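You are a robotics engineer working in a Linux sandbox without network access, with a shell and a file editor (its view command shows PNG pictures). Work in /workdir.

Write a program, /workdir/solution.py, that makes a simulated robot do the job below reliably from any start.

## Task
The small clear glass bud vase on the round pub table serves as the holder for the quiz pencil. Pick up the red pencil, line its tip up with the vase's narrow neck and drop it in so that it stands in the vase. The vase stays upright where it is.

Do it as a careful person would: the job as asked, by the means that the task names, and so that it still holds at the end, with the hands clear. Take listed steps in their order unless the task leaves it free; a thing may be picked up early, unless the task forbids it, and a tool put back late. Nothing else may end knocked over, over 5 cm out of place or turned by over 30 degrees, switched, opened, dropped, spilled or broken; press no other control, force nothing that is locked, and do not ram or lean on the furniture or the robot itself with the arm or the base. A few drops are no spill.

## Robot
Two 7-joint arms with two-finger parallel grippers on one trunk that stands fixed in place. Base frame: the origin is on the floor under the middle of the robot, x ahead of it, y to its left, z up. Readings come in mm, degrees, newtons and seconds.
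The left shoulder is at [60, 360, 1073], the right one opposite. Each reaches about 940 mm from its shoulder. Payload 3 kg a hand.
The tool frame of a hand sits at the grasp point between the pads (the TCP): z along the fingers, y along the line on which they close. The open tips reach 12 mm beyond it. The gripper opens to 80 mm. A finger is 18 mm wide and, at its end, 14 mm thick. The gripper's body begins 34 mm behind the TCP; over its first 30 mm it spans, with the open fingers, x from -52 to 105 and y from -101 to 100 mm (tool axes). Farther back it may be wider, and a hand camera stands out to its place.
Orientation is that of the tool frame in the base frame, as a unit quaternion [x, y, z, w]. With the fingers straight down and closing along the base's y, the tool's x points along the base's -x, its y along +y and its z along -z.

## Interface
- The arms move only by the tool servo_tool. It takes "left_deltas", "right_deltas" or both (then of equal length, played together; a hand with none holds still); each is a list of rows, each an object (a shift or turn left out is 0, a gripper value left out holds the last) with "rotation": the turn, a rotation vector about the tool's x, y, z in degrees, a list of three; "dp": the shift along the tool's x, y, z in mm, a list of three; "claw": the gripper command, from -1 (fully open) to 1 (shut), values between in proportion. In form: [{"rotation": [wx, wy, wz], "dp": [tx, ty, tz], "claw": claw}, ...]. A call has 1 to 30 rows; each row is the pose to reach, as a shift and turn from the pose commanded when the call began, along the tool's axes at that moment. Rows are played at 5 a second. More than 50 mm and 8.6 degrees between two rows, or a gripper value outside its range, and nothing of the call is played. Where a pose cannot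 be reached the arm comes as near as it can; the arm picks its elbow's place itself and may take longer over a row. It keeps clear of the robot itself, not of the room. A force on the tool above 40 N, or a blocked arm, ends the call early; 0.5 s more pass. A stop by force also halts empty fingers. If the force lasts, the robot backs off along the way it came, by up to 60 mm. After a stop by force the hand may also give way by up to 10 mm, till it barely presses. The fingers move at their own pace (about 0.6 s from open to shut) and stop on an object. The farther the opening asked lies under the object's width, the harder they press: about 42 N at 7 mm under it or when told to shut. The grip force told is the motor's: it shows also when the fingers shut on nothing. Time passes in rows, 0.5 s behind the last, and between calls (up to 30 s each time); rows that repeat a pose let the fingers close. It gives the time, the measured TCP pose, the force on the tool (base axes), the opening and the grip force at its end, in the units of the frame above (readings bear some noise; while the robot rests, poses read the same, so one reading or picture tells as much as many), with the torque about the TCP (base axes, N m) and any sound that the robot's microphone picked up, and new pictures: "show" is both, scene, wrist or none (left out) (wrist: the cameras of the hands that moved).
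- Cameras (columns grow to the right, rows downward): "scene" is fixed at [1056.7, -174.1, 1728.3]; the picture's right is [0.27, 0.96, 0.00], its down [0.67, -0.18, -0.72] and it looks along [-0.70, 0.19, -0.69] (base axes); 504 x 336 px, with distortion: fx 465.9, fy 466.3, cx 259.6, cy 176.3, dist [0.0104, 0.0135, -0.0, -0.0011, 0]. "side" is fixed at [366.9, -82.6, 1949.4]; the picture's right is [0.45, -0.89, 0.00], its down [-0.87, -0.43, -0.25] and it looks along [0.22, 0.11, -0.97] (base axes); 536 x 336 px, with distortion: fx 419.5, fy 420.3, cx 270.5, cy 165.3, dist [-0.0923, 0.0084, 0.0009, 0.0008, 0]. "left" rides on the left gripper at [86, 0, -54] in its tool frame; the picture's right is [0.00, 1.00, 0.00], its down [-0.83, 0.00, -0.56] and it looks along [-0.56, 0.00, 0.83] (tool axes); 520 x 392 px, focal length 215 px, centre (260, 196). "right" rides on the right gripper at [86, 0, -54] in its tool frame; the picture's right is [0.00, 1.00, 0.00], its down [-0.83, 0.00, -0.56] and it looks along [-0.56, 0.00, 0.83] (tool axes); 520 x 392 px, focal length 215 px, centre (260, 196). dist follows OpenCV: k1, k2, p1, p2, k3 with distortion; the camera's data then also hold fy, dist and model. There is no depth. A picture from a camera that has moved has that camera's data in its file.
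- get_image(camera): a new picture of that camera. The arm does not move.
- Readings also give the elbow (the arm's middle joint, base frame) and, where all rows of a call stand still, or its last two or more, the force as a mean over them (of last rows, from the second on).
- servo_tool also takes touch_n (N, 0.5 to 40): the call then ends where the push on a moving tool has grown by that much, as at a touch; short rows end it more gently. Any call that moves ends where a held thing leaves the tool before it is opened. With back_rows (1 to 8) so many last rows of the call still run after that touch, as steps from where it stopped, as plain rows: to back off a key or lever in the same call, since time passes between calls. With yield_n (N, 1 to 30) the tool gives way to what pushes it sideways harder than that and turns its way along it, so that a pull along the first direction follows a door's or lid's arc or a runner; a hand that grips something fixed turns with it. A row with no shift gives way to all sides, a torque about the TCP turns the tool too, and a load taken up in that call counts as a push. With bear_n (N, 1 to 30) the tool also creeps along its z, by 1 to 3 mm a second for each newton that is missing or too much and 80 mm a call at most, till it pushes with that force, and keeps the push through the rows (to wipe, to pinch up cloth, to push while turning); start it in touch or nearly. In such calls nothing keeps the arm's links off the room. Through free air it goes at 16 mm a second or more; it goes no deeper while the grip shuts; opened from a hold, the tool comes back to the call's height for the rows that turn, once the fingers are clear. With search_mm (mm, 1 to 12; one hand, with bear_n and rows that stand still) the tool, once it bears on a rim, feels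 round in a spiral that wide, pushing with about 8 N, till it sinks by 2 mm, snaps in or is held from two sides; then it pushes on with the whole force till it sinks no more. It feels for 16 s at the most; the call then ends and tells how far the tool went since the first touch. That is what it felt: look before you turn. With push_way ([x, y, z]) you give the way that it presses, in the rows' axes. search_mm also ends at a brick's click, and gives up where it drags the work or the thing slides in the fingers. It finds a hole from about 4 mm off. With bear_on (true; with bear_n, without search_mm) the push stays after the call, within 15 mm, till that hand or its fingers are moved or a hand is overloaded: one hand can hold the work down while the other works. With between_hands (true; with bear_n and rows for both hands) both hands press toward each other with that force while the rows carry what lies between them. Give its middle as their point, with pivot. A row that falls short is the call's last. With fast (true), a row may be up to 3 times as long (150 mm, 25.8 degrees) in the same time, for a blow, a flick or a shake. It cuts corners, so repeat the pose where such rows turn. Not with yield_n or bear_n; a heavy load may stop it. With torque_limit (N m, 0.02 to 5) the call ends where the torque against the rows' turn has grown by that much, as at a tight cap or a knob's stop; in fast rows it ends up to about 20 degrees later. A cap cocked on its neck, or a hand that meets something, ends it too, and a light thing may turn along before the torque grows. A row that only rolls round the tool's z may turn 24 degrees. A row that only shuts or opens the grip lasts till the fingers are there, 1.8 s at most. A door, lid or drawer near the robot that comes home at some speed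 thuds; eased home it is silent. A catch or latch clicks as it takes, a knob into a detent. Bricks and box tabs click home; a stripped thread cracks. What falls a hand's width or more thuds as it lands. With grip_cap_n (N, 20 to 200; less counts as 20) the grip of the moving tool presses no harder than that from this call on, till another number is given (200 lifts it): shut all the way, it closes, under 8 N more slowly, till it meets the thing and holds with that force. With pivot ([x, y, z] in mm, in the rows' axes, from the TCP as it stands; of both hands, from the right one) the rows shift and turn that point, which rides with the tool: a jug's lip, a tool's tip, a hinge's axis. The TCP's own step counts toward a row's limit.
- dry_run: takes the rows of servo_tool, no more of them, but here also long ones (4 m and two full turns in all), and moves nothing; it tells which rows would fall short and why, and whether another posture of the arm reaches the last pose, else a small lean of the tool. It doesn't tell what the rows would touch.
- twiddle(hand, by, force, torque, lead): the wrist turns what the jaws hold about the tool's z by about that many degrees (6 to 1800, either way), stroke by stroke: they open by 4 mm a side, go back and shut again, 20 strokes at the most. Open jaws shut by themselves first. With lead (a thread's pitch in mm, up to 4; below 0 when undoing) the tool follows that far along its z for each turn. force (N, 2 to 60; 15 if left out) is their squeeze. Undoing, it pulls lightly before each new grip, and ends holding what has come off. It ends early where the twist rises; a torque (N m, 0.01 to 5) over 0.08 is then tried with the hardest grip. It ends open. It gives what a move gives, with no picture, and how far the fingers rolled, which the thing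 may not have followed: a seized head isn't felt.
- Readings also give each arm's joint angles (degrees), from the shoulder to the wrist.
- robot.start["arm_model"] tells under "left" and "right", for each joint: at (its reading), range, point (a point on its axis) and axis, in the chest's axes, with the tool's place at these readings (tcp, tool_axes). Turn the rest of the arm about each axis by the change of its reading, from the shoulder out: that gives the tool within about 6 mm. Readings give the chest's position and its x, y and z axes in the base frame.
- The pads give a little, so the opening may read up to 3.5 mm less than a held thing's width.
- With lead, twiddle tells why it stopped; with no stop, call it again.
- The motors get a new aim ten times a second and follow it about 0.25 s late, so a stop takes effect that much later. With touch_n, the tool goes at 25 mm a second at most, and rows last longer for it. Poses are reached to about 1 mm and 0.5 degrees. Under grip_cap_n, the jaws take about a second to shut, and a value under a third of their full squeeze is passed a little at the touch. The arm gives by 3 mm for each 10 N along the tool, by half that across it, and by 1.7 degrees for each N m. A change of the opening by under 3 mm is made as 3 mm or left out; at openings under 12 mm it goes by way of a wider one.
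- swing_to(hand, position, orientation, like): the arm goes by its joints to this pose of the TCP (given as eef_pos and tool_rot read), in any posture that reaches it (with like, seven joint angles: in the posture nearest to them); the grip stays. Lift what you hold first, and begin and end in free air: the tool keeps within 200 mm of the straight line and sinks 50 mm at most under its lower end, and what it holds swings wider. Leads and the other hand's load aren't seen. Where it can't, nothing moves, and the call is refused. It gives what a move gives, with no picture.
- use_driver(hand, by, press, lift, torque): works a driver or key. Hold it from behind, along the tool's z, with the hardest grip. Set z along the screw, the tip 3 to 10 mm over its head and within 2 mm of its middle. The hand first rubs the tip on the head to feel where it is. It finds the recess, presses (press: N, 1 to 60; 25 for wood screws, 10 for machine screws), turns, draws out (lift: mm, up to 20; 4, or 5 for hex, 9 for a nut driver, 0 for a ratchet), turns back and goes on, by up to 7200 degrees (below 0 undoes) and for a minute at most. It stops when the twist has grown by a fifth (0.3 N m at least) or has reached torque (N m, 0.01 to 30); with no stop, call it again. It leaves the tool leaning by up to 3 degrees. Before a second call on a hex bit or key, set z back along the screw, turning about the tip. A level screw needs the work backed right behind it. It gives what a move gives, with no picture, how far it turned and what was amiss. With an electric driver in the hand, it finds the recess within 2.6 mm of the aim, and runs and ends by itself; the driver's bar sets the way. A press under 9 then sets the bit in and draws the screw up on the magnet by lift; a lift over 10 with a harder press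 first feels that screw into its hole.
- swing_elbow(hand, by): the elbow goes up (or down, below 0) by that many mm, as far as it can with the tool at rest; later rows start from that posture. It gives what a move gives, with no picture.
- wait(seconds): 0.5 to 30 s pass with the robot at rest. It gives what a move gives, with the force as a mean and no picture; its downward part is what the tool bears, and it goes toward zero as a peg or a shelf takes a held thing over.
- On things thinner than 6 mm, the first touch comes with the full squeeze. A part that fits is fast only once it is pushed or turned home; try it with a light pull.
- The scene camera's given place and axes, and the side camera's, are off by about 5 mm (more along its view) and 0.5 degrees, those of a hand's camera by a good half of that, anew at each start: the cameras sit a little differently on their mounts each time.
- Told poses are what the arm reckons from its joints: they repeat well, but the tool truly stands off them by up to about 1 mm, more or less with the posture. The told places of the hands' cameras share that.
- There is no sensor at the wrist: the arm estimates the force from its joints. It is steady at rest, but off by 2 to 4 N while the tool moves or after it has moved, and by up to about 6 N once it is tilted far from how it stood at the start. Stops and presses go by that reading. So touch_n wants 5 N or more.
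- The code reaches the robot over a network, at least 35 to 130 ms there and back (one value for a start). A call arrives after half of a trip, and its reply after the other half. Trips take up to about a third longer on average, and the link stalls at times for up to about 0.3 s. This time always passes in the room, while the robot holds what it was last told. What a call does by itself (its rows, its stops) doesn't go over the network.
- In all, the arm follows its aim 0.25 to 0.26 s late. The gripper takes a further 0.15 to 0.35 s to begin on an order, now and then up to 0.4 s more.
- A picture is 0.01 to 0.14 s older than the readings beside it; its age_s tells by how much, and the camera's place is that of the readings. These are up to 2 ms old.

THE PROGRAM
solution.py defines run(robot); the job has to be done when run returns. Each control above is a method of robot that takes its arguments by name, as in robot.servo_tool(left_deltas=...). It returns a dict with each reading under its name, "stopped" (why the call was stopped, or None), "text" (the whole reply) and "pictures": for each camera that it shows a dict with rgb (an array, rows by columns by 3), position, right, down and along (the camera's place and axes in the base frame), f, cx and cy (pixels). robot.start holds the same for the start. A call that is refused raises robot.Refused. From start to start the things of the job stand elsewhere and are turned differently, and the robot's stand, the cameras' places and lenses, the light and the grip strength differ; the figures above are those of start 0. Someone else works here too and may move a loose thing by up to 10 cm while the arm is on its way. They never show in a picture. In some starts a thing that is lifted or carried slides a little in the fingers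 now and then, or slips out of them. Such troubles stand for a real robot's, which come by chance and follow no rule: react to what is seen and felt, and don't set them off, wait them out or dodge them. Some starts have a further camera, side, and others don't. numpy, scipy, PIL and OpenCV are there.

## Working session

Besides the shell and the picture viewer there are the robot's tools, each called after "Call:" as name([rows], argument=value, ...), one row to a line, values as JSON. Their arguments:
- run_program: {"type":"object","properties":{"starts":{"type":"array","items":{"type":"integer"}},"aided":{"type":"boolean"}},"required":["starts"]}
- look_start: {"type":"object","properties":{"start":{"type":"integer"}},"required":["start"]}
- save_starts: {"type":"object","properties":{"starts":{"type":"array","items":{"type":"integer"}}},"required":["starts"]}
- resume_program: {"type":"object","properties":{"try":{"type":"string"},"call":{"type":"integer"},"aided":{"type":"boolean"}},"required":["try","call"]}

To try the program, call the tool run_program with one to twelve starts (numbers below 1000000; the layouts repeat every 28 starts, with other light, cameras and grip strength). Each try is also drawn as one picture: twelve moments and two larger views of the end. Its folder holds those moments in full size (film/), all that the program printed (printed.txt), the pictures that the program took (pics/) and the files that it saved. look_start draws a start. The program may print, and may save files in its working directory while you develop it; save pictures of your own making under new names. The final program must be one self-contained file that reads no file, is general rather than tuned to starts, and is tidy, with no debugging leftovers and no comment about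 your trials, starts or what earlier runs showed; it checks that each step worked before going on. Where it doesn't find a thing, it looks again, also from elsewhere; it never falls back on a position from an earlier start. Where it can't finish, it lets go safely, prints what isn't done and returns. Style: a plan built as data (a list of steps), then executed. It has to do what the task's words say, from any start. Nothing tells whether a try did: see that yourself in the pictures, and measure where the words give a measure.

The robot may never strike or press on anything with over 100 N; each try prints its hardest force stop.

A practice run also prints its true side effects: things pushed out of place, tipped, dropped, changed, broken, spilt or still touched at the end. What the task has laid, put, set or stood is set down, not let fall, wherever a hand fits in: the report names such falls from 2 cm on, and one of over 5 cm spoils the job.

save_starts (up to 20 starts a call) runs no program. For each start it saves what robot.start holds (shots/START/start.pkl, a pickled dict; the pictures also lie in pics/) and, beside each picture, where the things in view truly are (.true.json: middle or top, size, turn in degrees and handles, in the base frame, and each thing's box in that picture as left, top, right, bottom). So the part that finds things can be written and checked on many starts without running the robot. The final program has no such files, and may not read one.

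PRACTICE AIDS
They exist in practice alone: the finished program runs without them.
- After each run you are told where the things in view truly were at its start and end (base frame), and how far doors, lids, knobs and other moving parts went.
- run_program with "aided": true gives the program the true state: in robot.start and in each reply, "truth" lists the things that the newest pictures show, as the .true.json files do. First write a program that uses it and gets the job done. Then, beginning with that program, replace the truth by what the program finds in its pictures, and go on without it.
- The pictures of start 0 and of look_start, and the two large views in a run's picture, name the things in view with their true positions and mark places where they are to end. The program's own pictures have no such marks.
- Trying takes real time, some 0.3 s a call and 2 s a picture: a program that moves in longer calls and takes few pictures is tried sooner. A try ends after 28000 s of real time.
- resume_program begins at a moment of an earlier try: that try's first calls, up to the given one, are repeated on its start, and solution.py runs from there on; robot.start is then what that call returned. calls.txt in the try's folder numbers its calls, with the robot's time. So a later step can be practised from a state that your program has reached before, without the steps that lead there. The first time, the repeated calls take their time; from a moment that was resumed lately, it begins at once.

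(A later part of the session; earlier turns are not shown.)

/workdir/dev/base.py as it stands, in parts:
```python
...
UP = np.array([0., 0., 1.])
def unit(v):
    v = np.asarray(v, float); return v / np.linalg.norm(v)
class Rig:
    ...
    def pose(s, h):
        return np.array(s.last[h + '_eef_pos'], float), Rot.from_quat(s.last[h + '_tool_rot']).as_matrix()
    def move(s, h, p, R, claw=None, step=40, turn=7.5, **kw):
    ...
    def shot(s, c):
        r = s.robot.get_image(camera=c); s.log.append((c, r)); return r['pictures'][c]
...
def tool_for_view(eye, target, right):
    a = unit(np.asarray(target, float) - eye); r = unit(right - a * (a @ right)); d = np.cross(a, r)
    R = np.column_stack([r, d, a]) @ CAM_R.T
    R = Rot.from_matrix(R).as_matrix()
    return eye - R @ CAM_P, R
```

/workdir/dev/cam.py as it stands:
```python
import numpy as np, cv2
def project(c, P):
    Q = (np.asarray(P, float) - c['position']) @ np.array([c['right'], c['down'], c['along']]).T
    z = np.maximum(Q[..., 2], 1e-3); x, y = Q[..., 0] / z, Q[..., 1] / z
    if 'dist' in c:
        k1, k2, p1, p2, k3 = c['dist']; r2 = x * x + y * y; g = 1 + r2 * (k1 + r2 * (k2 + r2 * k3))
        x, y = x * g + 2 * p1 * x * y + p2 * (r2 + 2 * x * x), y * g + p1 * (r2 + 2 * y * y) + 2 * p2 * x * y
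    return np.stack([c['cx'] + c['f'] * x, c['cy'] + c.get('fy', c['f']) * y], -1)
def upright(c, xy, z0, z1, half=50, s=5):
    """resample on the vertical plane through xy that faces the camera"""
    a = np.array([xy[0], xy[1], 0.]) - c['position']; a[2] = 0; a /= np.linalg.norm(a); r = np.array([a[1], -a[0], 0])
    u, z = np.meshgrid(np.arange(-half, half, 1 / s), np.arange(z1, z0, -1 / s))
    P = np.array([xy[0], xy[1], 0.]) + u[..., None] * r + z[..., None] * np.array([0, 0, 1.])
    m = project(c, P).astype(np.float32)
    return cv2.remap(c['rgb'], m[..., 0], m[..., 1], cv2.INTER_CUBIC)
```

View /workdir/dev/a.png

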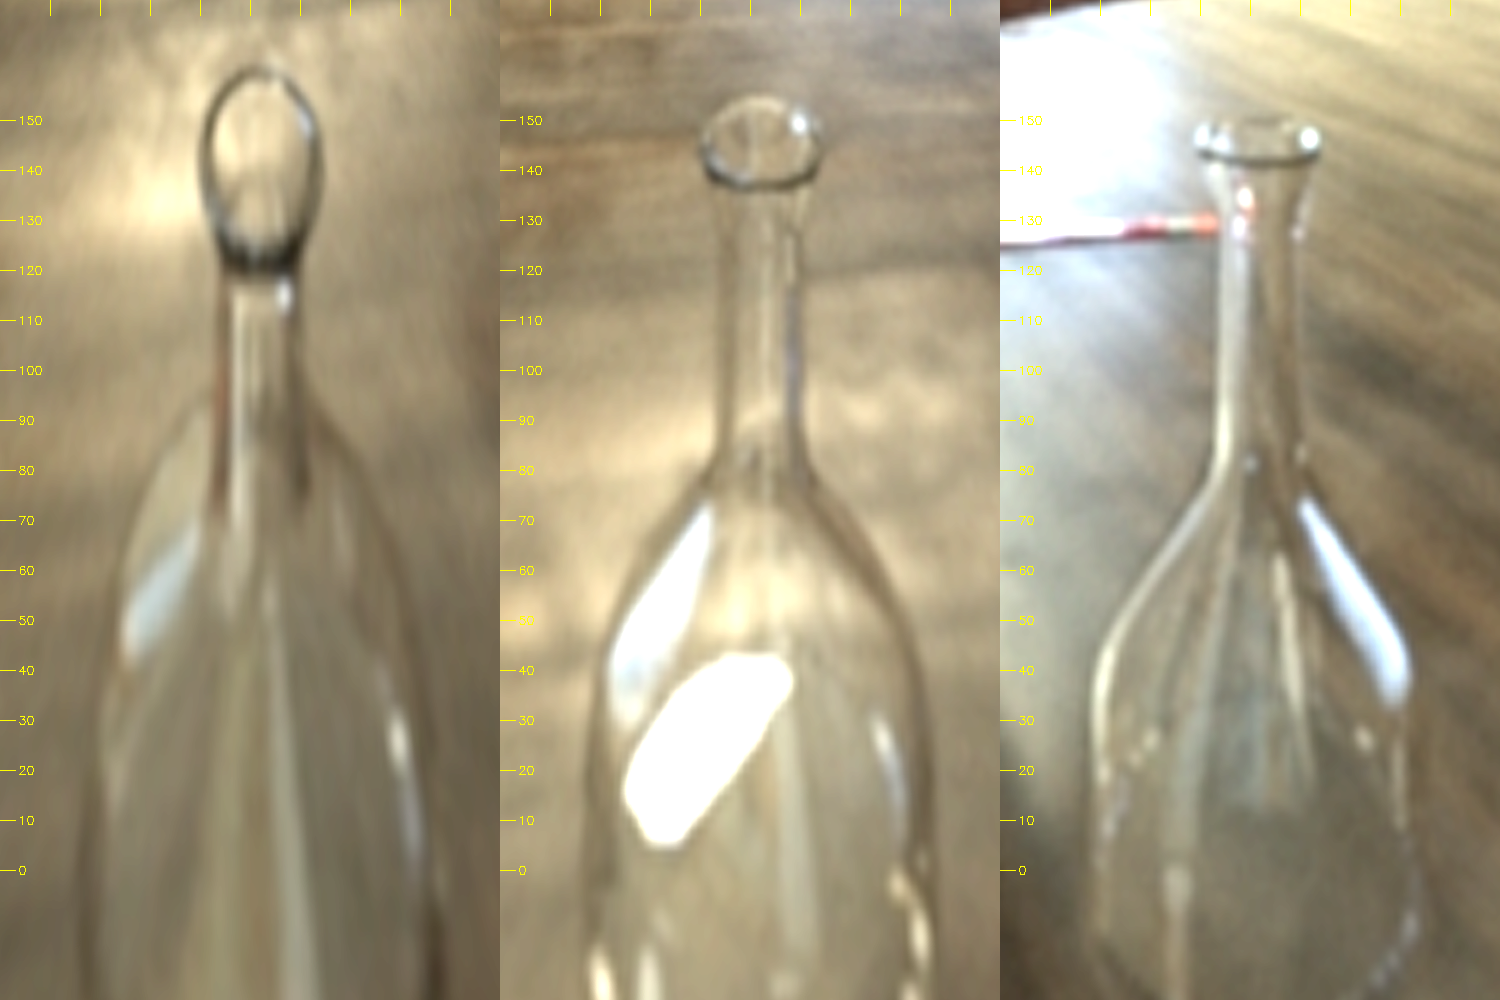

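```bash
cd /workdir
cat > dev/kin.py <<'E'
import numpy as np
from scipy.spatial.transform import Rotation as Rot
class Arm:
    def __init__(self, model, chest, axes):
        self.home = np.array(model["at"], float)
        self.low, self.high = np.array(model["range"], float).T
        self.points = chest + np.array(model["point"]) @ axes
        self.axes = np.array(model["axis"]) @ axes
        self.axes /= np.linalg.norm(self.axes, axis=1, keepdims=True)
        self.tcp = chest + np.array(model["tcp"]) @ axes
        self.frame = Rot.from_matrix((np.array(model["tool_axes"]) @ axes).T).as_matrix()
    def chain(self, q):
        q = np.atleast_2d(q)
        R, t = np.tile(np.eye(3), (len(q), 1, 1)), np.zeros((len(q), 3))
        points, axes = [], []
        for point, axis, turn in zip(self.points, self.axes, np.radians(q - self.home).T):
            points.append(R @ point + t); axes.append(R @ axis)
            R = R @ Rot.from_rotvec(turn[:, None] * axis).as_matrix()
            t = points[-1] - R @ point
        return np.stack(points, 1), np.stack(axes, 1), R @ self.tcp + t, R @ self.frame
    def solve(self, p, R, seed, rounds=60, rest=None):
        q = np.array(np.broadcast_to(seed, (len(p), 7)), float)
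        rest = q.copy() if rest is None else rest
        for k in range(rounds):
            points, axes, tcp, frame = self.chain(q)
            err = np.hstack([(p - tcp) / 300, Rot.from_matrix(R @ frame.transpose(0, 2, 1)).as_rotvec()])
            J = np.concatenate([np.cross(axes, tcp[:, None] - points) / 300, axes], 2)
            inv = J @ np.linalg.inv(J.transpose(0, 2, 1) @ J + 2e-3 * np.eye(6))
            pull = np.radians(rest - q) * (0.15 if k < rounds - 15 else 0)
            step = pull + np.einsum('nij,nj->ni', inv, err - np.einsum('nji,nj->ni', J, pull))
            step *= np.minimum(1, 0.35 / (np.abs(step).max(1, keepdims=True) + 1e-9))
            q = np.clip(q + np.degrees(step), self.low + 6, self.high - 6)
        return q, np.linalg.norm(err, axis=1) < 0.003
E
cat dev/base.py dev/kin.py > solution.py; cat >> solution.py <<'E'
def run(robot):
    g = Rig(robot); s = robot.start
    A = {h: Arm(s['arm_model'][h], np.array(s['chest position']), np.array(s['chest axes'])) for h in ('left','right')}
    def swing(h, p, R, seed=None):
        q, ok = A[h].solve(p[None], R[None], g.last[h+'_joint angles'] if seed is None else seed)
        t0=g.last['time']
        g.last = robot.swing_to(hand=h, position=p.tolist(), orientation=Rot.from_matrix(R).as_quat().tolist(), like=q[0].tolist())
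        qq=np.array(g.last[h+'_joint angles']); p1,R1=g.pose(h)
        print('swing',h,ok,q.round(1),'dq',(qq-q[0]).round(1),'err',(p1-p).round(1),'fk',(A[h].chain(qq)[2][0]-p1).round(1),'dt',round(g.last['time']-t0,1), g.last['stopped'])
    def tr():
        print([ (t['centre'],t['yaw'],t['tilt'],t['foot_top_z']) for t in g.last.get('truth',[]) if 'centre' in t and t['name']!='marker'])
    c=np.array([628.,139,1070]); d=np.array([np.cos(np.radians(170)),np.sin(np.radians(170)),0])
    z=-UP; x=d; R=np.column_stack([x,np.cross(z,x),z])
    G=c-d*64
    swing('left',G+UP*170,R); print(g.last['text'])
    g.shot('left')
    g.move('left',G+UP*90,R,claw=0.25); g.shot('left')
    g.move('left',G+UP*20,R); g.shot('left'); print(g.last['left_width'],g.last['left_contact_force'])
    g.move('left',G+UP*2,R,step=2,touch_n=6); print(g.last['text']); g.shot('left')
    p,_=g.pose('left')
    g.move('left',p+UP*1.5,R); print(g.last['left_contact_force'],g.pose('left')[0])
    g.last=robot.servo_tool(left_deltas=[dict(claw=1)]*3); print(g.last['text']); g.shot('left')
    g.move('left',G+UP*200,R); g.shot('left'); print(g.last['left_width'])
    V=np.array([634.,-143,1216])
    z=unit([0.3,-1,0]); x=-UP; R2=np.column_stack([x,np.cross(z,x),z])
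    swing('right',np.array([520,-330,1330.]),g.pose('right')[1])
    swing('left',V+UP*190+np.array([0,150,0]),R2); g.last=robot.servo_tool(left_deltas=[{}],show='both'); tr()
    g.move('left',V+UP*170-z*9,R2); g.last=robot.servo_tool(left_deltas=[{}],show='both'); tr()
    def view(h, az, el, dist, tgt, flip=1):
        a = np.array([np.cos(np.radians(az)) * np.cos(np.radians(el)), np.sin(np.radians(az)) * np.cos(np.radians(el)), -np.sin(np.radians(el))])
        right = flip*np.array([-np.sin(np.radians(az)), np.cos(np.radians(az)), 0])
        p, R = tool_for_view(tgt - a * dist, tgt, right)
        swing(h, p, R); g.shot(h)
    view('right',90,35,200,V+UP*15)
    view('right',55,35,200,V+UP*15)
    view('right',15,35,200,V+UP*15)
    g.shot('scene'); g.shot('side')
    pickle.dump(g.log, open('log.pkl', 'wb'))
E
```

```text
(no output)
```

Call:
run_program(starts=[0], aided=true)

```text
start 0: the program crashed; ended at 24 s after 23 calls; force stops 0; side effects: pencil is still touched; picture: runs/004_start0/film.png
truly, at the start (base frame, mm): pencil middle [628.0, 139.0, 1070.0], turned 170.0 degrees; bud vase top [634.0, -143.0, 1078.0], turned 96.0 degrees; bud vase middle [634.0, -143.0, 1141.0], turned 96.0 degrees; marker middle [721.0, -269.0, 1075.0], turned -135.0 degrees
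truly, at the end (base frame, mm): pencil middle [635.0, -145.0, 1322.0], turned -68.0 degrees; bud vase top [634.0, -143.0, 1078.0], turned 96.0 degrees; bud vase middle [634.0, -143.0, 1141.0], turned 96.0 degrees; marker middle [726.0, -264.0, 1074.0], turned -135.0 degrees
2.8]
right_tool_rot: [0.0, 1.0, 0.0, 0.0]
right_contact_force: [-0.1, 1.3, -0.8]
right_mean force: [-0.09, 1.31, -0.8]
right_torque: [0.04, -0.01, -0.18]
right_width: 79.9
right_finger_force: 0.0
right_joint angles: [6.6, -2.9, 5.8, 86.1, 0.3, 96.7, 12.4]
right_elbow: [125.0, -343.9, 1393.1]
left joints allow a turn about the tool's z of: [230.0, -110.0]
chest position: [-0.0, 0.0, 1073.1]
chest axes: [[1.0, 0.0, 0.0], [0.0, 1.0, 0.0], [0.0, 0.0, 1.0]]
move left [ 691.  128. 1270.] err [0.5 0.3 0.3] 0.4 None [16.0, 31.4, 7.8, 44.0, -4.0, 104.8, 11.4]
6.5
swing right [ True] [[  3.5 -13.8   0.2  95.4   0.1  98.3   3.7]] dq [-0.6  0.1  0.6 -0.1  0.1 -0.   0. ] err [ 0.5  0.9 -0.3] fk [0.1 0.4 0.7] dt 1.9 None
swing left [ True] [[ 15.6  -1.2   6.9  98.9  96.4  51.3 -99.9]] dq [-3.7 -0.   3.7 -0.2 -0.6  0.   0.5] err [-0.1 -0.4  0.4] fk [-0.4 -0.2  0.2] dt 3.9 None
[([637.0, -3.0, 1342.0], -80.0, 90, [1256.0, 1428.0]), ([634.0, -143.0, 1141.0], 96.0, 0, [1066.0, 1216.0])]
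move left [ 631. -134. 1386.] err [0.8 0.9 0.4] 0.5 None [21.4, 12.3, 18.2, 84.8, 96.2, 33.9, -102.0]
[([635.0, -145.0, 1321.0], -69.0, 91, [1235.0, 1407.0]), ([634.0, -143.0, 1141.0], 96.0, 0, [1066.0, 1216.0])]
swing right [ True] [[  0.6   7.7   7.9  73.9  19.6  95.  -79.3]] dq [ 6.4 -0.  -7.3 -0.1  1.   0.3 -0.6] err [ 0.  -0.4 -0. ] fk [ 0.1  0.  -0.4] dt 3.5 None
swing right [ True] [[  6.6  -7.5   5.2  94.9  15.1  77.5 -44.4]] dq [ 2.8 -0.1 -2.4  0.  -0.5 -0.3  0.5] err [-0.1  0.1  0.7] fk [-0.1  0.2  0.7] dt 1.7 None
Traceback (most recent call last):
  File "solution.py", line 99, in run
    view('right',15,35,200,V+UP*15)
    ~~~~^^^^^^^^^^^^^^^^^^^^^^^^^^^
  File "solution.py", line 96, in view
    swing(h, p, R); g.shot(h)
    ~~~~~^^^^^^^^^
  File "solution.py", line 70, in swing
    g.last = robot.swing_to(hand=h, position=p.tolist(), orientation=Rot.from_matrix(R).as_quat().tolist(), like=q[0].tolist())
             ~~~~~~~~~~~~~~^^^^^^^^^^^^^^^^^^^^^^^^^^^^^^^^^^^^^^^^^^^^^^^^^^^^^^^^^^^^^^^^^^^^^^^^^^^^^^^^^^^^^^^^^^^^^^^^^^^^
Refused: it found no way there; nothing moved
```

```bash
cd /workdir; grep -v "^right_\|^chest\|left_tool_rot\|left_torque\|left_elbow\|allow" runs/004_start0/printed.txt | head -60; ls runs/004_start0/pics | grep png | tr '\n' ' '; cat > dev/sheet.py <<'E'
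import sys,cv2,numpy as np
out,cols,w=sys.argv[1],int(sys.argv[2]),int(sys.argv[3])
ims=[]
for f in sys.argv[4:]:
    im=cv2.resize(cv2.imread(f),(w,w*3//4),interpolation=cv2.INTER_CUBIC); cv2.putText(im,f.split('/')[-1][:-4],(4,16),0,0.5,(0,255,255),1); ims.append(im)
while len(ims)%cols: ims.append(ims[0]*0)
cv2.imwrite(out,np.vstack([np.hstack(ims[i:i+cols]) for i in range(0,len(ims),cols)]))
E
python3 dev/sheet.py dev/a.png 3 520 $(ls runs/004_start0/pics/*.png | grep -v 000_ | head -20)
```

```text
swing left [ True] [[15.8 26.   6.9 57.5 -3.  96.6 11.6]] dq [-0.7  0.2  1.1 -0.2 -0.6  0.2  0.3] err [ 0.1 -0.2  0.6] fk [-0.3 -0.4 -0.5] dt 1.8 None
time: 1.8
left_eef_pos: [691.1, 127.7, 1240.6]
left_contact_force: [0.5, 1.2, -0.3]
left_width: 79.9
left_finger_force: 0.0
left_joint angles: [15.1, 26.2, 8.0, 57.3, -3.6, 96.8, 11.9]
move left [ 691.  128. 1160.] err [-0.2  0.1  0.4] 0.2 None [14.1, 21.9, 7.9, 75.8, -3.1, 82.7, 12.0]
move left [ 691.  128. 1090.] err [-0.4 -0.6 -1.1] 0.6 None [13.6, 21.6, 7.9, 86.7, -2.7, 71.5, 11.5]
29.5 [-0.6, 0.3, -0.8]
move left [ 691.  128. 1072.] err [-0.   0.4  6.9] 0.3 stopped in row 8 (left hand): the force on the tool changed by as much as was asked; the commanded pose now lies on the row's line, as far along as the tool got [13.8, 22.3, 7.7, 87.2, -3.2, 71.0, 12.1]
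time: 6.2
left_eef_pos: [691.0, 128.3, 1078.9]
left_contact_force: [0.3, 1.3, 1.9]
left_width: 29.5
left_finger_force: 0.1
left_joint angles: [13.8, 22.3, 7.7, 87.2, -3.2, 71.0, 12.1]
stopped in row 8 (left hand): the force on the tool changed by as much as was asked; the commanded pose now lies on the row's line, as far along as the tool got
move left [ 691.  128. 1080.] err [ 1.1 -0.5 -0.7] 0.3 None [13.9, 22.4, 7.7, 86.7, -3.3, 71.2, 12.2]
[0.8, 1.5, 0.9] [ 692.1  127.8 1079.7]
time: 8.6
left_eef_pos: [691.9, 127.8, 1080.3]
left_contact_force: [-0.1, 0.4, 0.1]
left_mean force: [-0.06, 0.57, 0.44]
left_width: 6.5
left_finger_force: 41.6
left_joint angles: [13.9, 22.0, 7.7, 87.4, -3.3, 70.5, 12.2]
move left [ 691.  128. 1270.] err [0.5 0.3 0.3] 0.4 None [16.0, 31.4, 7.8, 44.0, -4.0, 104.8, 11.4]
6.5
swing right [ True] [[  3.5 -13.8   0.2  95.4   0.1  98.3   3.7]] dq [-0.6  0.1  0.6 -0.1  0.1 -0.   0. ] err [ 0.5  0.9 -0.3] fk [0.1 0.4 0.7] dt 1.9 None
swing left [ True] [[ 15.6  -1.2   6.9  98.9  96.4  51.3 -99.9]] dq [-3.7 -0.   3.7 -0.2 -0.6  0.   0.5] err [-0.1 -0.4  0.4] fk [-0.4 -0.2  0.2] dt 3.9 None
[([637.0, -3.0, 1342.0], -80.0, 90, [1256.0, 1428.0]), ([634.0, -143.0, 1141.0], 96.0, 0, [1066.0, 1216.0])]
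move left [ 631. -134. 1386.] err [0.8 0.9 0.4] 0.5 None [21.4, 12.3, 18.2, 84.8, 96.2, 33.9, -102.0]
[([635.0, -145.0, 1321.0], -69.0, 91, [1235.0, 1407.0]), ([634.0, -143.0, 1141.0], 96.0, 0, [1066.0, 1216.0])]
swing right [ True] [[  0.6   7.7   7.9  73.9  19.6  95.  -79.3]] dq [ 6.4 -0.  -7.3 -0.1  1.   0.3 -0.6] err [ 0.  -0.4 -0. ] fk [ 0.1  0.  -0.4] dt 3.5 None
swing right [ True] [[  6.6  -7.5   5.2  94.9  15.1  77.5 -44.4]] dq [ 2.8 -0.1 -2.4  0.  -0.5 -0.3  0.5] err [-0.1  0.1  0.7] fk [-0.1  0.2  0.7] dt 1.7 None
Traceback (most recent call last):
  File "solution.py", line 99, in run
    view('right',15,35,200,V+UP*15)
    ~~~~^^^^^^^^^^^^^^^^^^^^^^^^^^^
  File "solution.py", line 96, in view
    swing(h, p, R); g.shot(h)
    ~~~~~^^^^^^^^^
  File "solution.py", line 70, in swing
    g.last = robot.swing_to(hand=h, position=p.tolist(), orientation=Rot.from_matrix(R).as_quat().tolist(), like=q[0].tolist())
             ~~~~~~~~~~~~~~^^^^^^^^^^^^^^^^^^^^^^^^^^^^^^^^^^^^^^^^^^^^^^^^^^^^^^^^^^^^^^^^^^^^^^^^^^^^^^^^^^^^^^^^^^^^^^^^^^^^
Refused: it found no way there; nothing moved
000_left.png 000_right.png 000_scene.png 000_side.png 002_left.png 004_left.png 006_left.png 009_left.png 012_left.png 014_left.png 018_left.png 018_scene.png 020_left.png 020_scene.png 022_right.png 025_right.png 
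```

View /workdir/dev/a.png

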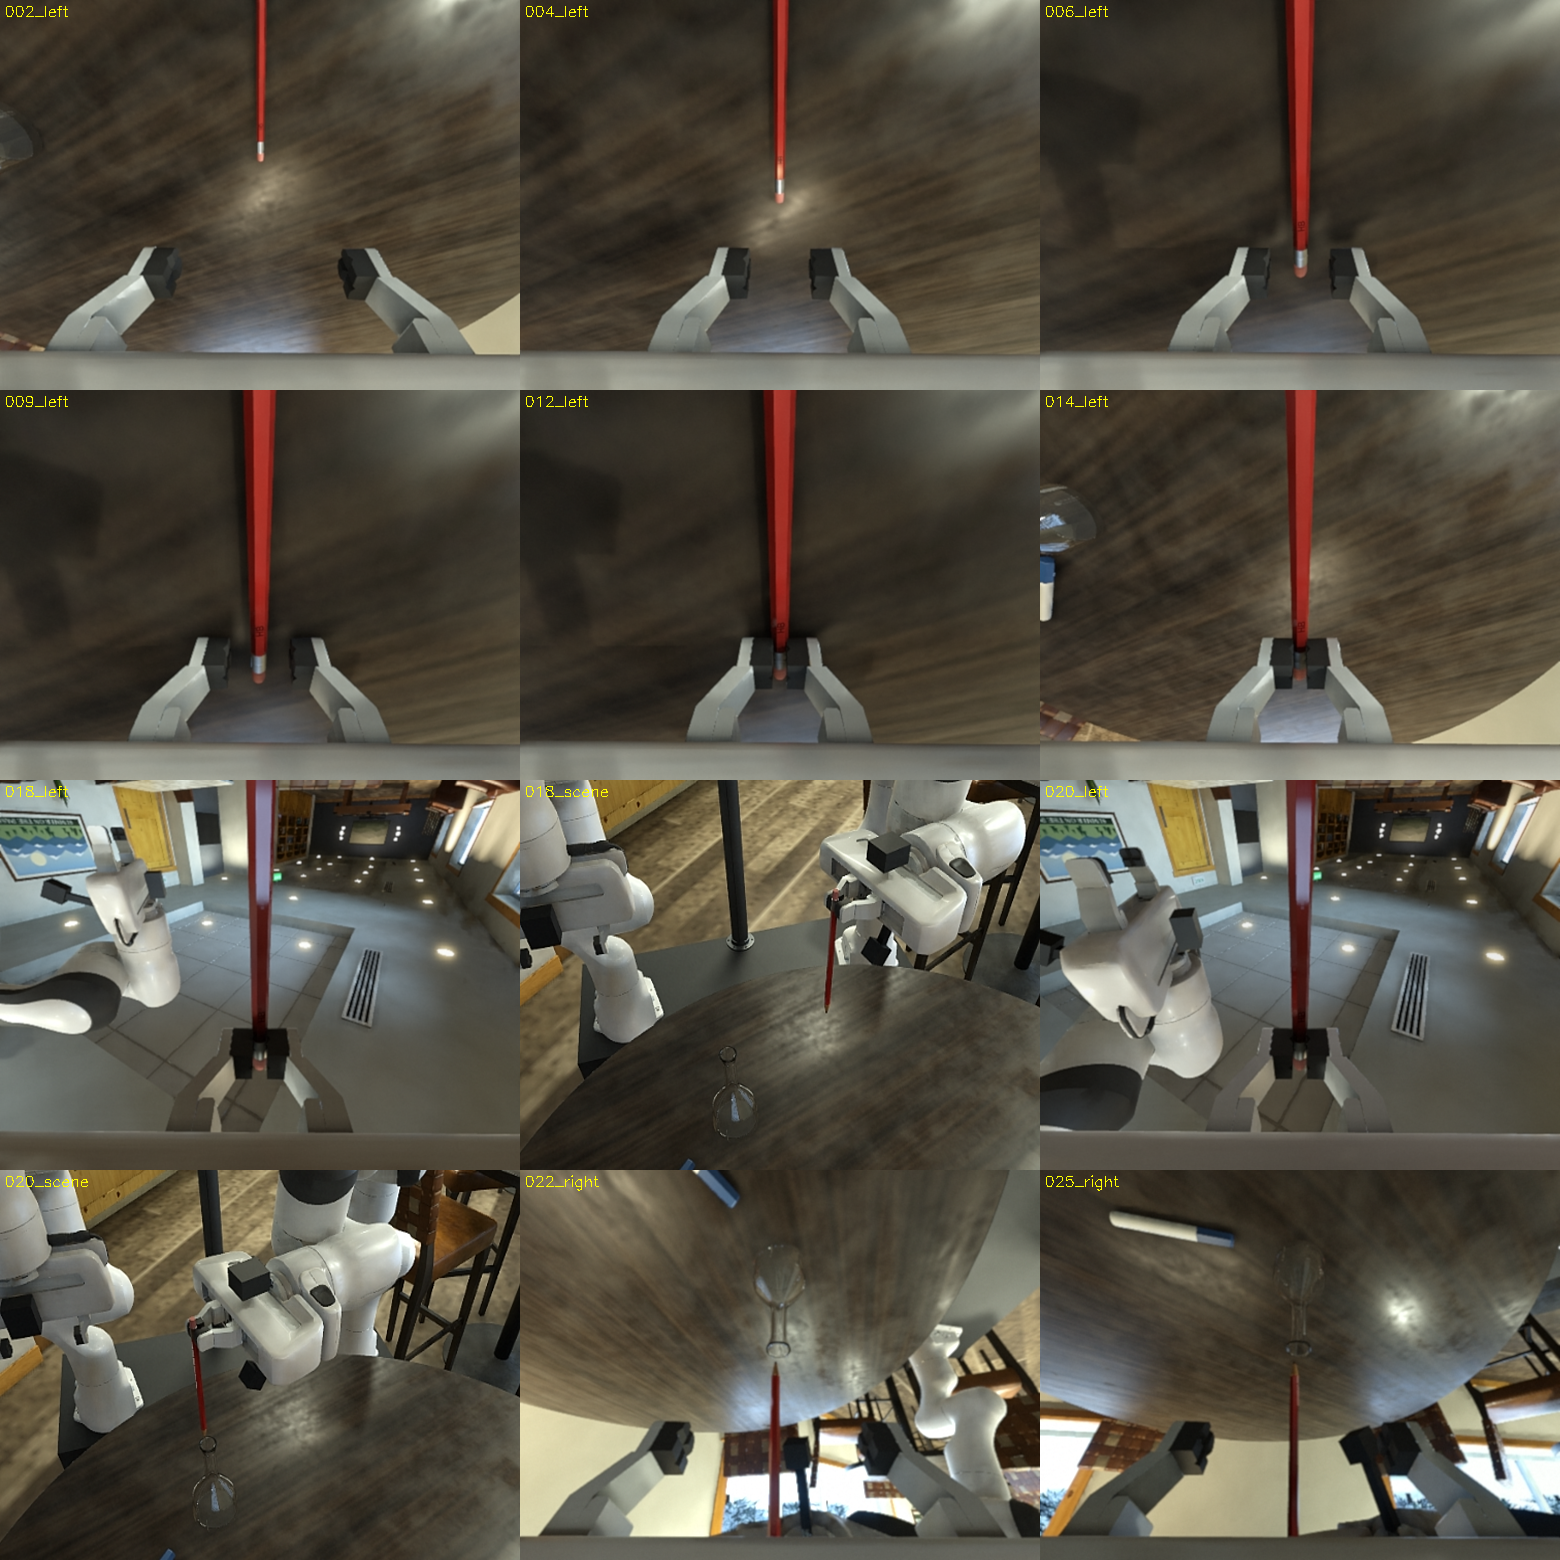

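```bash
cd /workdir; cat > dev/vase.py <<'E'
import numpy as np, cv2
from cam import project
PROFILE = np.array([(2,22.5),(10,27),(20,30.5),(30,31.8),(40,31),(50,27.5),(60,21.5),(70,14),(80,9.3),(90,8.3),(100,8.2),(110,8.2),(120,8.3),(130,8.8),(140,10.3)],float)
H=149.; LIP=11.
def field(cam, s=1.0, c=0.012):
    g = np.log(cam['rgb'].astype(np.float32).mean(2) + 12)
    g = cv2.GaussianBlur(g, (0,0), s)
    gy, gx = np.gradient(g); gxy, gxx = np.gradient(gx); gyy = np.gradient(gy, axis=0)
    k = 2.5*s*s
    a = gx*gx - gy*gy + k*(gxx*gxx - gyy*gyy); b = 2*gx*gy + 2*k*gxy*(gxx+gyy)
    e = gx*gx + gy*gy + k*(gxx*gxx+gyy*gyy+2*gxy*gxy)
    loc = cv2.GaussianBlur(np.sqrt(e),(0,0),6)
    F = np.dstack([a,b])/(e + 2*loc*loc + c*c)[...,None]
    return F - cv2.GaussianBlur(F,(0,0),8)
def outline(cam, feet):
    C = cam['position']; to = C - feet; D = np.hypot(to[:,0],to[:,1])[:,None]; az=np.arctan2(to[:,1],to[:,0])[:,None]
    z = np.r_[np.arange(4,80,4.), np.arange(82,138,7.)]
    r = np.interp(z,*PROFILE.T); sl=(np.interp(z+3,*PROFILE.T)-np.interp(z-3,*PROFILE.T))/6
    cos = (r + sl*(to[:,2:3]-z))/D
    ok = np.abs(cos)<1; ph=np.arccos(np.clip(cos,-1,1))
    ang = np.hstack([az+ph,az-ph]); z,r,sl,ok=np.tile(z,2),np.tile(r,2),np.tile(sl,2),np.tile(ok,2)
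    P = feet[:,None]+np.stack([r*np.cos(ang),r*np.sin(ang),z+0*ang],-1)
    N = np.stack([np.cos(ang),np.sin(ang),-sl+0*ang],-1)
    t=np.linspace(0,2*np.pi,24,endpoint=False)
    P2 = feet[:,None]+np.stack([LIP*np.cos(t),LIP*np.sin(t),H+0*t],-1)
    N2 = np.cross(P2-C,np.stack([-np.sin(t),np.cos(t),0*t],-1))
    part=np.r_[np.where(z<80,0,1),np.full(24,2)]
    return np.hstack([P,P2]),np.hstack([N,N2]),np.hstack([ok,np.ones((len(feet),24),bool)]),part
def parts(cam, F, feet):
    out=[]
    for i in range(0,len(feet),8000):
        P,N,ok,part=outline(cam,feet[i:i+8000])
        uv=project(cam,P).astype(np.float32)
        f=cv2.remap(F,uv[...,0],uv[...,1],cv2.INTER_LINEAR,borderValue=0)
        nx,ny=N@cam['right'],N@cam['down']
        v=ok*(f[...,0]*(nx*nx-ny*ny)+f[...,1]*2*nx*ny)/(nx*nx+ny*ny+1e-9)
        out.append(np.stack([v[:,part==k].mean(1) for k in range(3)],1))
    return np.vstack(out)
E
cat > dev/t1.py <<'E'
import sys; sys.path.insert(0,'/workdir/dev')
from vase import *
import pickle,json,glob,time
def truth(i):
    d={}
    for f in glob.glob(f'/workdir/shots/{i}/pics/*.true.json'):
        for o in json.load(open(f))['things']:
            if o['name']=='bud vase': d['vase']=np.array((o.get('centre') or o['top'])[:2])
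            else: d[o['name']]=o
    return d
if __name__=='__main__':
    xs,ys=np.arange(400,1000,2.5),np.arange(-380,380,2.5)
    X,Y=np.meshgrid(xs,ys); feet=np.stack([X,Y,1066+0*X],-1).reshape(-1,3)
    out={}
    t=time.time()
    for i in range(40):
        s=pickle.load(open(f'/workdir/shots/{i}/start.pkl','rb'))
        out[i]={c:parts(p,field(p),feet).reshape(X.shape+(3,)).astype(np.float16) for c,p in s['pictures'].items()}
    print(time.time()-t)
    pickle.dump(out,open('/workdir/dev/maps.pkl','wb'))
E
python3 dev/t1.py; cat > dev/t2.py <<'E'
from t1 import *
out=pickle.load(open('/workdir/dev/maps.pkl','rb'))
xs,ys=np.arange(400,1000,2.5),np.arange(-380,380,2.5); X,Y=np.meshgrid(xs,ys)
for i in range(40):
    v=truth(i)['vase']; d=np.hypot(X-v[0],Y-v[1]); tot=0; txt=''
    for c,m in out[i].items():
        m=m.astype(np.float32); s=m.mean(2)
        k=np.argmax(np.where(d<16,s,-9)); txt+=f' {c} {s.flat[k]:.2f}/{s[d>30].max():.2f} {np.round(m.reshape(-1,3)[k]*100).astype(int)}'
        r=9 if c in('scene','side') else 5
        tot=tot+cv2.dilate(np.maximum(s,0)**2,cv2.getStructuringElement(cv2.MORPH_ELLIPSE,(r,r)))
    tot=np.sqrt(tot)
    print(i,f'{tot[d<12].max():.2f}/{tot[d>30].max():.2f}',txt)
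E
cd dev; python3 t2.py
```

```text
115.00921726226807
0 0.32/0.24  scene 0.19/0.18 [10  6 40] right 0.20/0.17 [10 22 26] left 0.08/0.17 [23  2  0] side 0.15/0.15 [ 5 13 27]
1 0.32/0.27  scene 0.19/0.17 [14 10 32] right 0.04/0.22 [12 -4  5] left 0.19/0.26 [24 18 17] side 0.18/0.18 [ 5  5 43]
2 0.40/0.23  scene 0.24/0.17 [17 29 26] right 0.22/0.16 [19 19 26] left 0.19/0.19 [ 8 21 28] side 0.15/0.17 [ 3  9 31]
3 0.31/0.28  scene 0.15/0.19 [ 9  4 31] right 0.19/0.23 [24  8 24] left 0.16/0.19 [19 18 11] side 0.10/0.16 [ 1 10 19]
4 0.29/0.25  scene 0.20/0.17 [ 7  9 43] right 0.05/0.20 [15 -5  5] left 0.06/0.23 [ 6  1 11] side 0.20/0.17 [13 13 34]
5 0.45/0.24  scene 0.20/0.16 [10 11 38] right 0.19/0.23 [15 16 26] left 0.30/0.18 [31 54  5] side 0.21/0.14 [10 23 30]
6 0.30/0.25  scene 0.26/0.17 [14 20 42] right 0.07/0.20 [11  6  2] left 0.07/0.23 [ 3 11  8] side 0.12/0.19 [ 7 -1 29]
7 0.24/0.21  scene 0.15/0.15 [ 9 10 26] right 0.06/0.19 [ 7  0 10] left 0.08/0.17 [18 -3  8] side 0.16/0.15 [ 3 11 34]
8 0.34/0.25  scene 0.17/0.16 [16  8 28] right 0.25/0.23 [21 29 25] left 0.12/0.20 [11 18  6] side 0.17/0.17 [ 4 28 20]
9 0.38/0.26  scene 0.22/0.12 [16 19 31] right 0.16/0.20 [20  7 20] left 0.15/0.24 [34 10  0] side 0.23/0.19 [ 8 25 36]
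10 0.28/0.22  scene 0.16/0.17 [ 4 19 27] right 0.11/0.17 [21  1 10] left 0.10/0.17 [21  1  7] side 0.17/0.15 [ 5 20 27]
11 0.30/0.22  scene 0.20/0.13 [ 7 19 33] right 0.15/0.20 [ 7 11 25] left 0.09/0.17 [24  3  0] side 0.15/0.18 [ 6  0 39]
12 0.42/0.27  scene 0.18/0.13 [21  5 27] right 0.26/0.26 [15 29 34] left 0.24/0.22 [26 22 22] side 0.15/0.21 [10 12 24]
13 0.31/0.23  scene 0.22/0.17 [ 8 26 34] right 0.11/0.19 [26 10 -3] left 0.13/0.21 [19 -3 24] side 0.12/0.16 [ 7  2 29]
14 0.28/0.24  scene 0.21/0.14 [11 17 34] right 0.15/0.23 [19 15 11] left 0.08/0.21 [16 -1  8] side 0.08/0.18 [  7 -13  29]
15 0.27/0.29  scene 0.19/0.15 [ 9 12 35] right 0.10/0.20 [ 7  9 14] left 0.06/0.20 [ 2  5 11] side 0.15/0.14 [ 4 27 14]
16 0.33/0.21  scene 0.23/0.14 [12 24 33] right 0.14/0.19 [26  1 16] left 0.03/0.19 [ 5 -2  7] side 0.19/0.20 [13  6 39]
17 0.34/0.23  scene 0.18/0.16 [16 17 20] right 0.16/0.20 [16 30  4] left 0.19/0.21 [20 18 19] side 0.12/0.18 [12 -1 26]
18 0.36/0.23  scene 0.21/0.17 [22 19 22] right 0.22/0.17 [22  6 37] left 0.17/0.19 [19 23  8] side 0.11/0.16 [ 4 19 10]
19 0.34/0.24  scene 0.21/0.17 [15 11 39] right 0.10/0.19 [14 11  6] left 0.22/0.21 [22 22 21] side 0.13/0.19 [11 14 13]
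20 0.39/0.23  scene 0.18/0.18 [11 12 32] right 0.24/0.17 [18 30 23] left 0.19/0.16 [22 14 20] side 0.16/0.16 [10  8 29]
21 0.36/0.27  scene 0.21/0.18 [13 11 37] right 0.05/0.25 [20  5 -8] left 0.04/0.22 [-2  2 11] side 0.29/0.18 [26 18 42]
22 0.35/0.25  scene 0.21/0.16 [ 8 20 35] right 0.17/0.19 [27 11 14] left 0.10/0.23 [ 9  4 16] side 0.20/0.17 [12 19 27]
23 0.34/0.22  scene 0.23/0.20 [18 25 26] right 0.17/0.18 [14  9 29] left 0.07/0.20 [21  2  0] side 0.18/0.13 [ 5 10 37]
24 0.43/0.25  scene 0.25/0.18 [ 3 33 40] right 0.13/0.20 [13 13 12] left 0.25/0.23 [20 31 25] side 0.21/0.17 [ 9 15 40]
25 0.35/0.28  scene 0.20/0.16 [18 16 26] right 0.22/0.26 [29 16 22] left 0.08/0.17 [21  1  0] side 0.16/0.19 [ 9  2 36]
26 0.38/0.25  scene 0.21/0.16 [14 12 38] right 0.20/0.24 [29 10 21] left 0.20/0.20 [26  5 28] side 0.15/0.21 [11  3 32]
27 0.28/0.29  scene 0.19/0.15 [15 15 25] right 0.17/0.21 [31 16  3] left 0.18/0.22 [25 11 20] side 0.06/0.16 [ 4  1 12]
28 0.37/0.28  scene 0.15/0.11 [20 18  7] right 0.27/0.23 [18 26 37] left 0.19/0.23 [20 10 26] side 0.12/0.21 [ 7  1 30]
29 0.39/0.26  scene 0.13/0.14 [17  4 18] right 0.10/0.20 [-6 16 20] left 0.21/0.23 [26 22 16] side 0.29/0.18 [ 7 28 52]
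30 0.42/0.28  scene 0.29/0.14 [24 24 39] right 0.24/0.21 [19 28 25] left 0.07/0.19 [20  0  0] side 0.18/0.21 [ 3 20 30]
31 0.34/0.26  scene 0.20/0.16 [ 8  5 46] right 0.20/0.23 [25 17 16] left 0.11/0.17 [10 16  8] side 0.16/0.17 [ 6  8 34]
32 0.32/0.25  scene 0.22/0.15 [ 5 25 37] right 0.08/0.21 [ 1 13  8] left 0.16/0.20 [16 21 11] side 0.15/0.21 [ 6  8 30]
33 0.38/0.25  scene 0.25/0.15 [18 15 42] right 0.14/0.23 [14 19  9] left 0.18/0.18 [21 22 11] side 0.18/0.17 [ 9 20 23]
34 0.30/0.24  scene 0.14/0.17 [22  9 12] right 0.15/0.19 [19 12 14] left 0.10/0.16 [13 13  5] side 0.19/0.21 [ 6 18 34]
35 0.32/0.24  scene 0.24/0.20 [14 17 42] right 0.11/0.22 [13 12  7] left 0.13/0.22 [17 12  8] side 0.14/0.15 [ 2 12 28]
36 0.40/0.23  scene 0.21/0.17 [ 8 16 40] right 0.18/0.17 [ 6 18 28] left 0.19/0.20 [ 4 19 35] side 0.21/0.16 [ 3 21 39]
37 0.30/0.23  scene 0.17/0.16 [21 13 17] right 0.17/0.21 [24 13 15] left 0.06/0.20 [-1 11  7] side 0.17/0.21 [ 5 29 17]
38 0.34/0.27  scene 0.17/0.17 [17  3 31] right 0.13/0.24 [ 6 18 15] left 0.22/0.20 [27 30  9] side 0.16/0.16 [ 1 13 33]
39 0.37/0.27  scene 0.19/0.15 [ 9 10 38] right 0.20/0.22 [12 17 32] left 0.18/0.25 [24  9 21] side 0.18/0.17 [ 7 14 32]
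```

```bash
cd /workdir/dev; cat > t3.py <<'E'
from t1 import *
rows=[]
for i in range(0,24):
    s=pickle.load(open(f'/workdir/shots/{i}/start.pkl','rb')); t=truth(i)['pencil']
    c=np.array(t['centre']); d=np.array([np.cos(np.radians(t['yaw'])),np.sin(np.radians(t['yaw'])),0]); n=np.array([-d[1],d[0],0])
    u,v=np.meshgrid(np.arange(-105,105,.5),np.arange(-12,12,.5)); P=c+u[...,None]*d+v[...,None]*n
    r=[]
    for k in ('scene','side','left','right'):
        p=s['pictures'][k]; m=project(p,P).astype(np.float32); r.append(cv2.remap(p['rgb'],m[...,0],m[...,1],cv2.INTER_CUBIC)[:,:,::-1])
    rows.append(np.hstack(r))
cv2.imwrite('a.png',np.vstack(rows))
E
python3 t3.py
```

```text
(no output)
```

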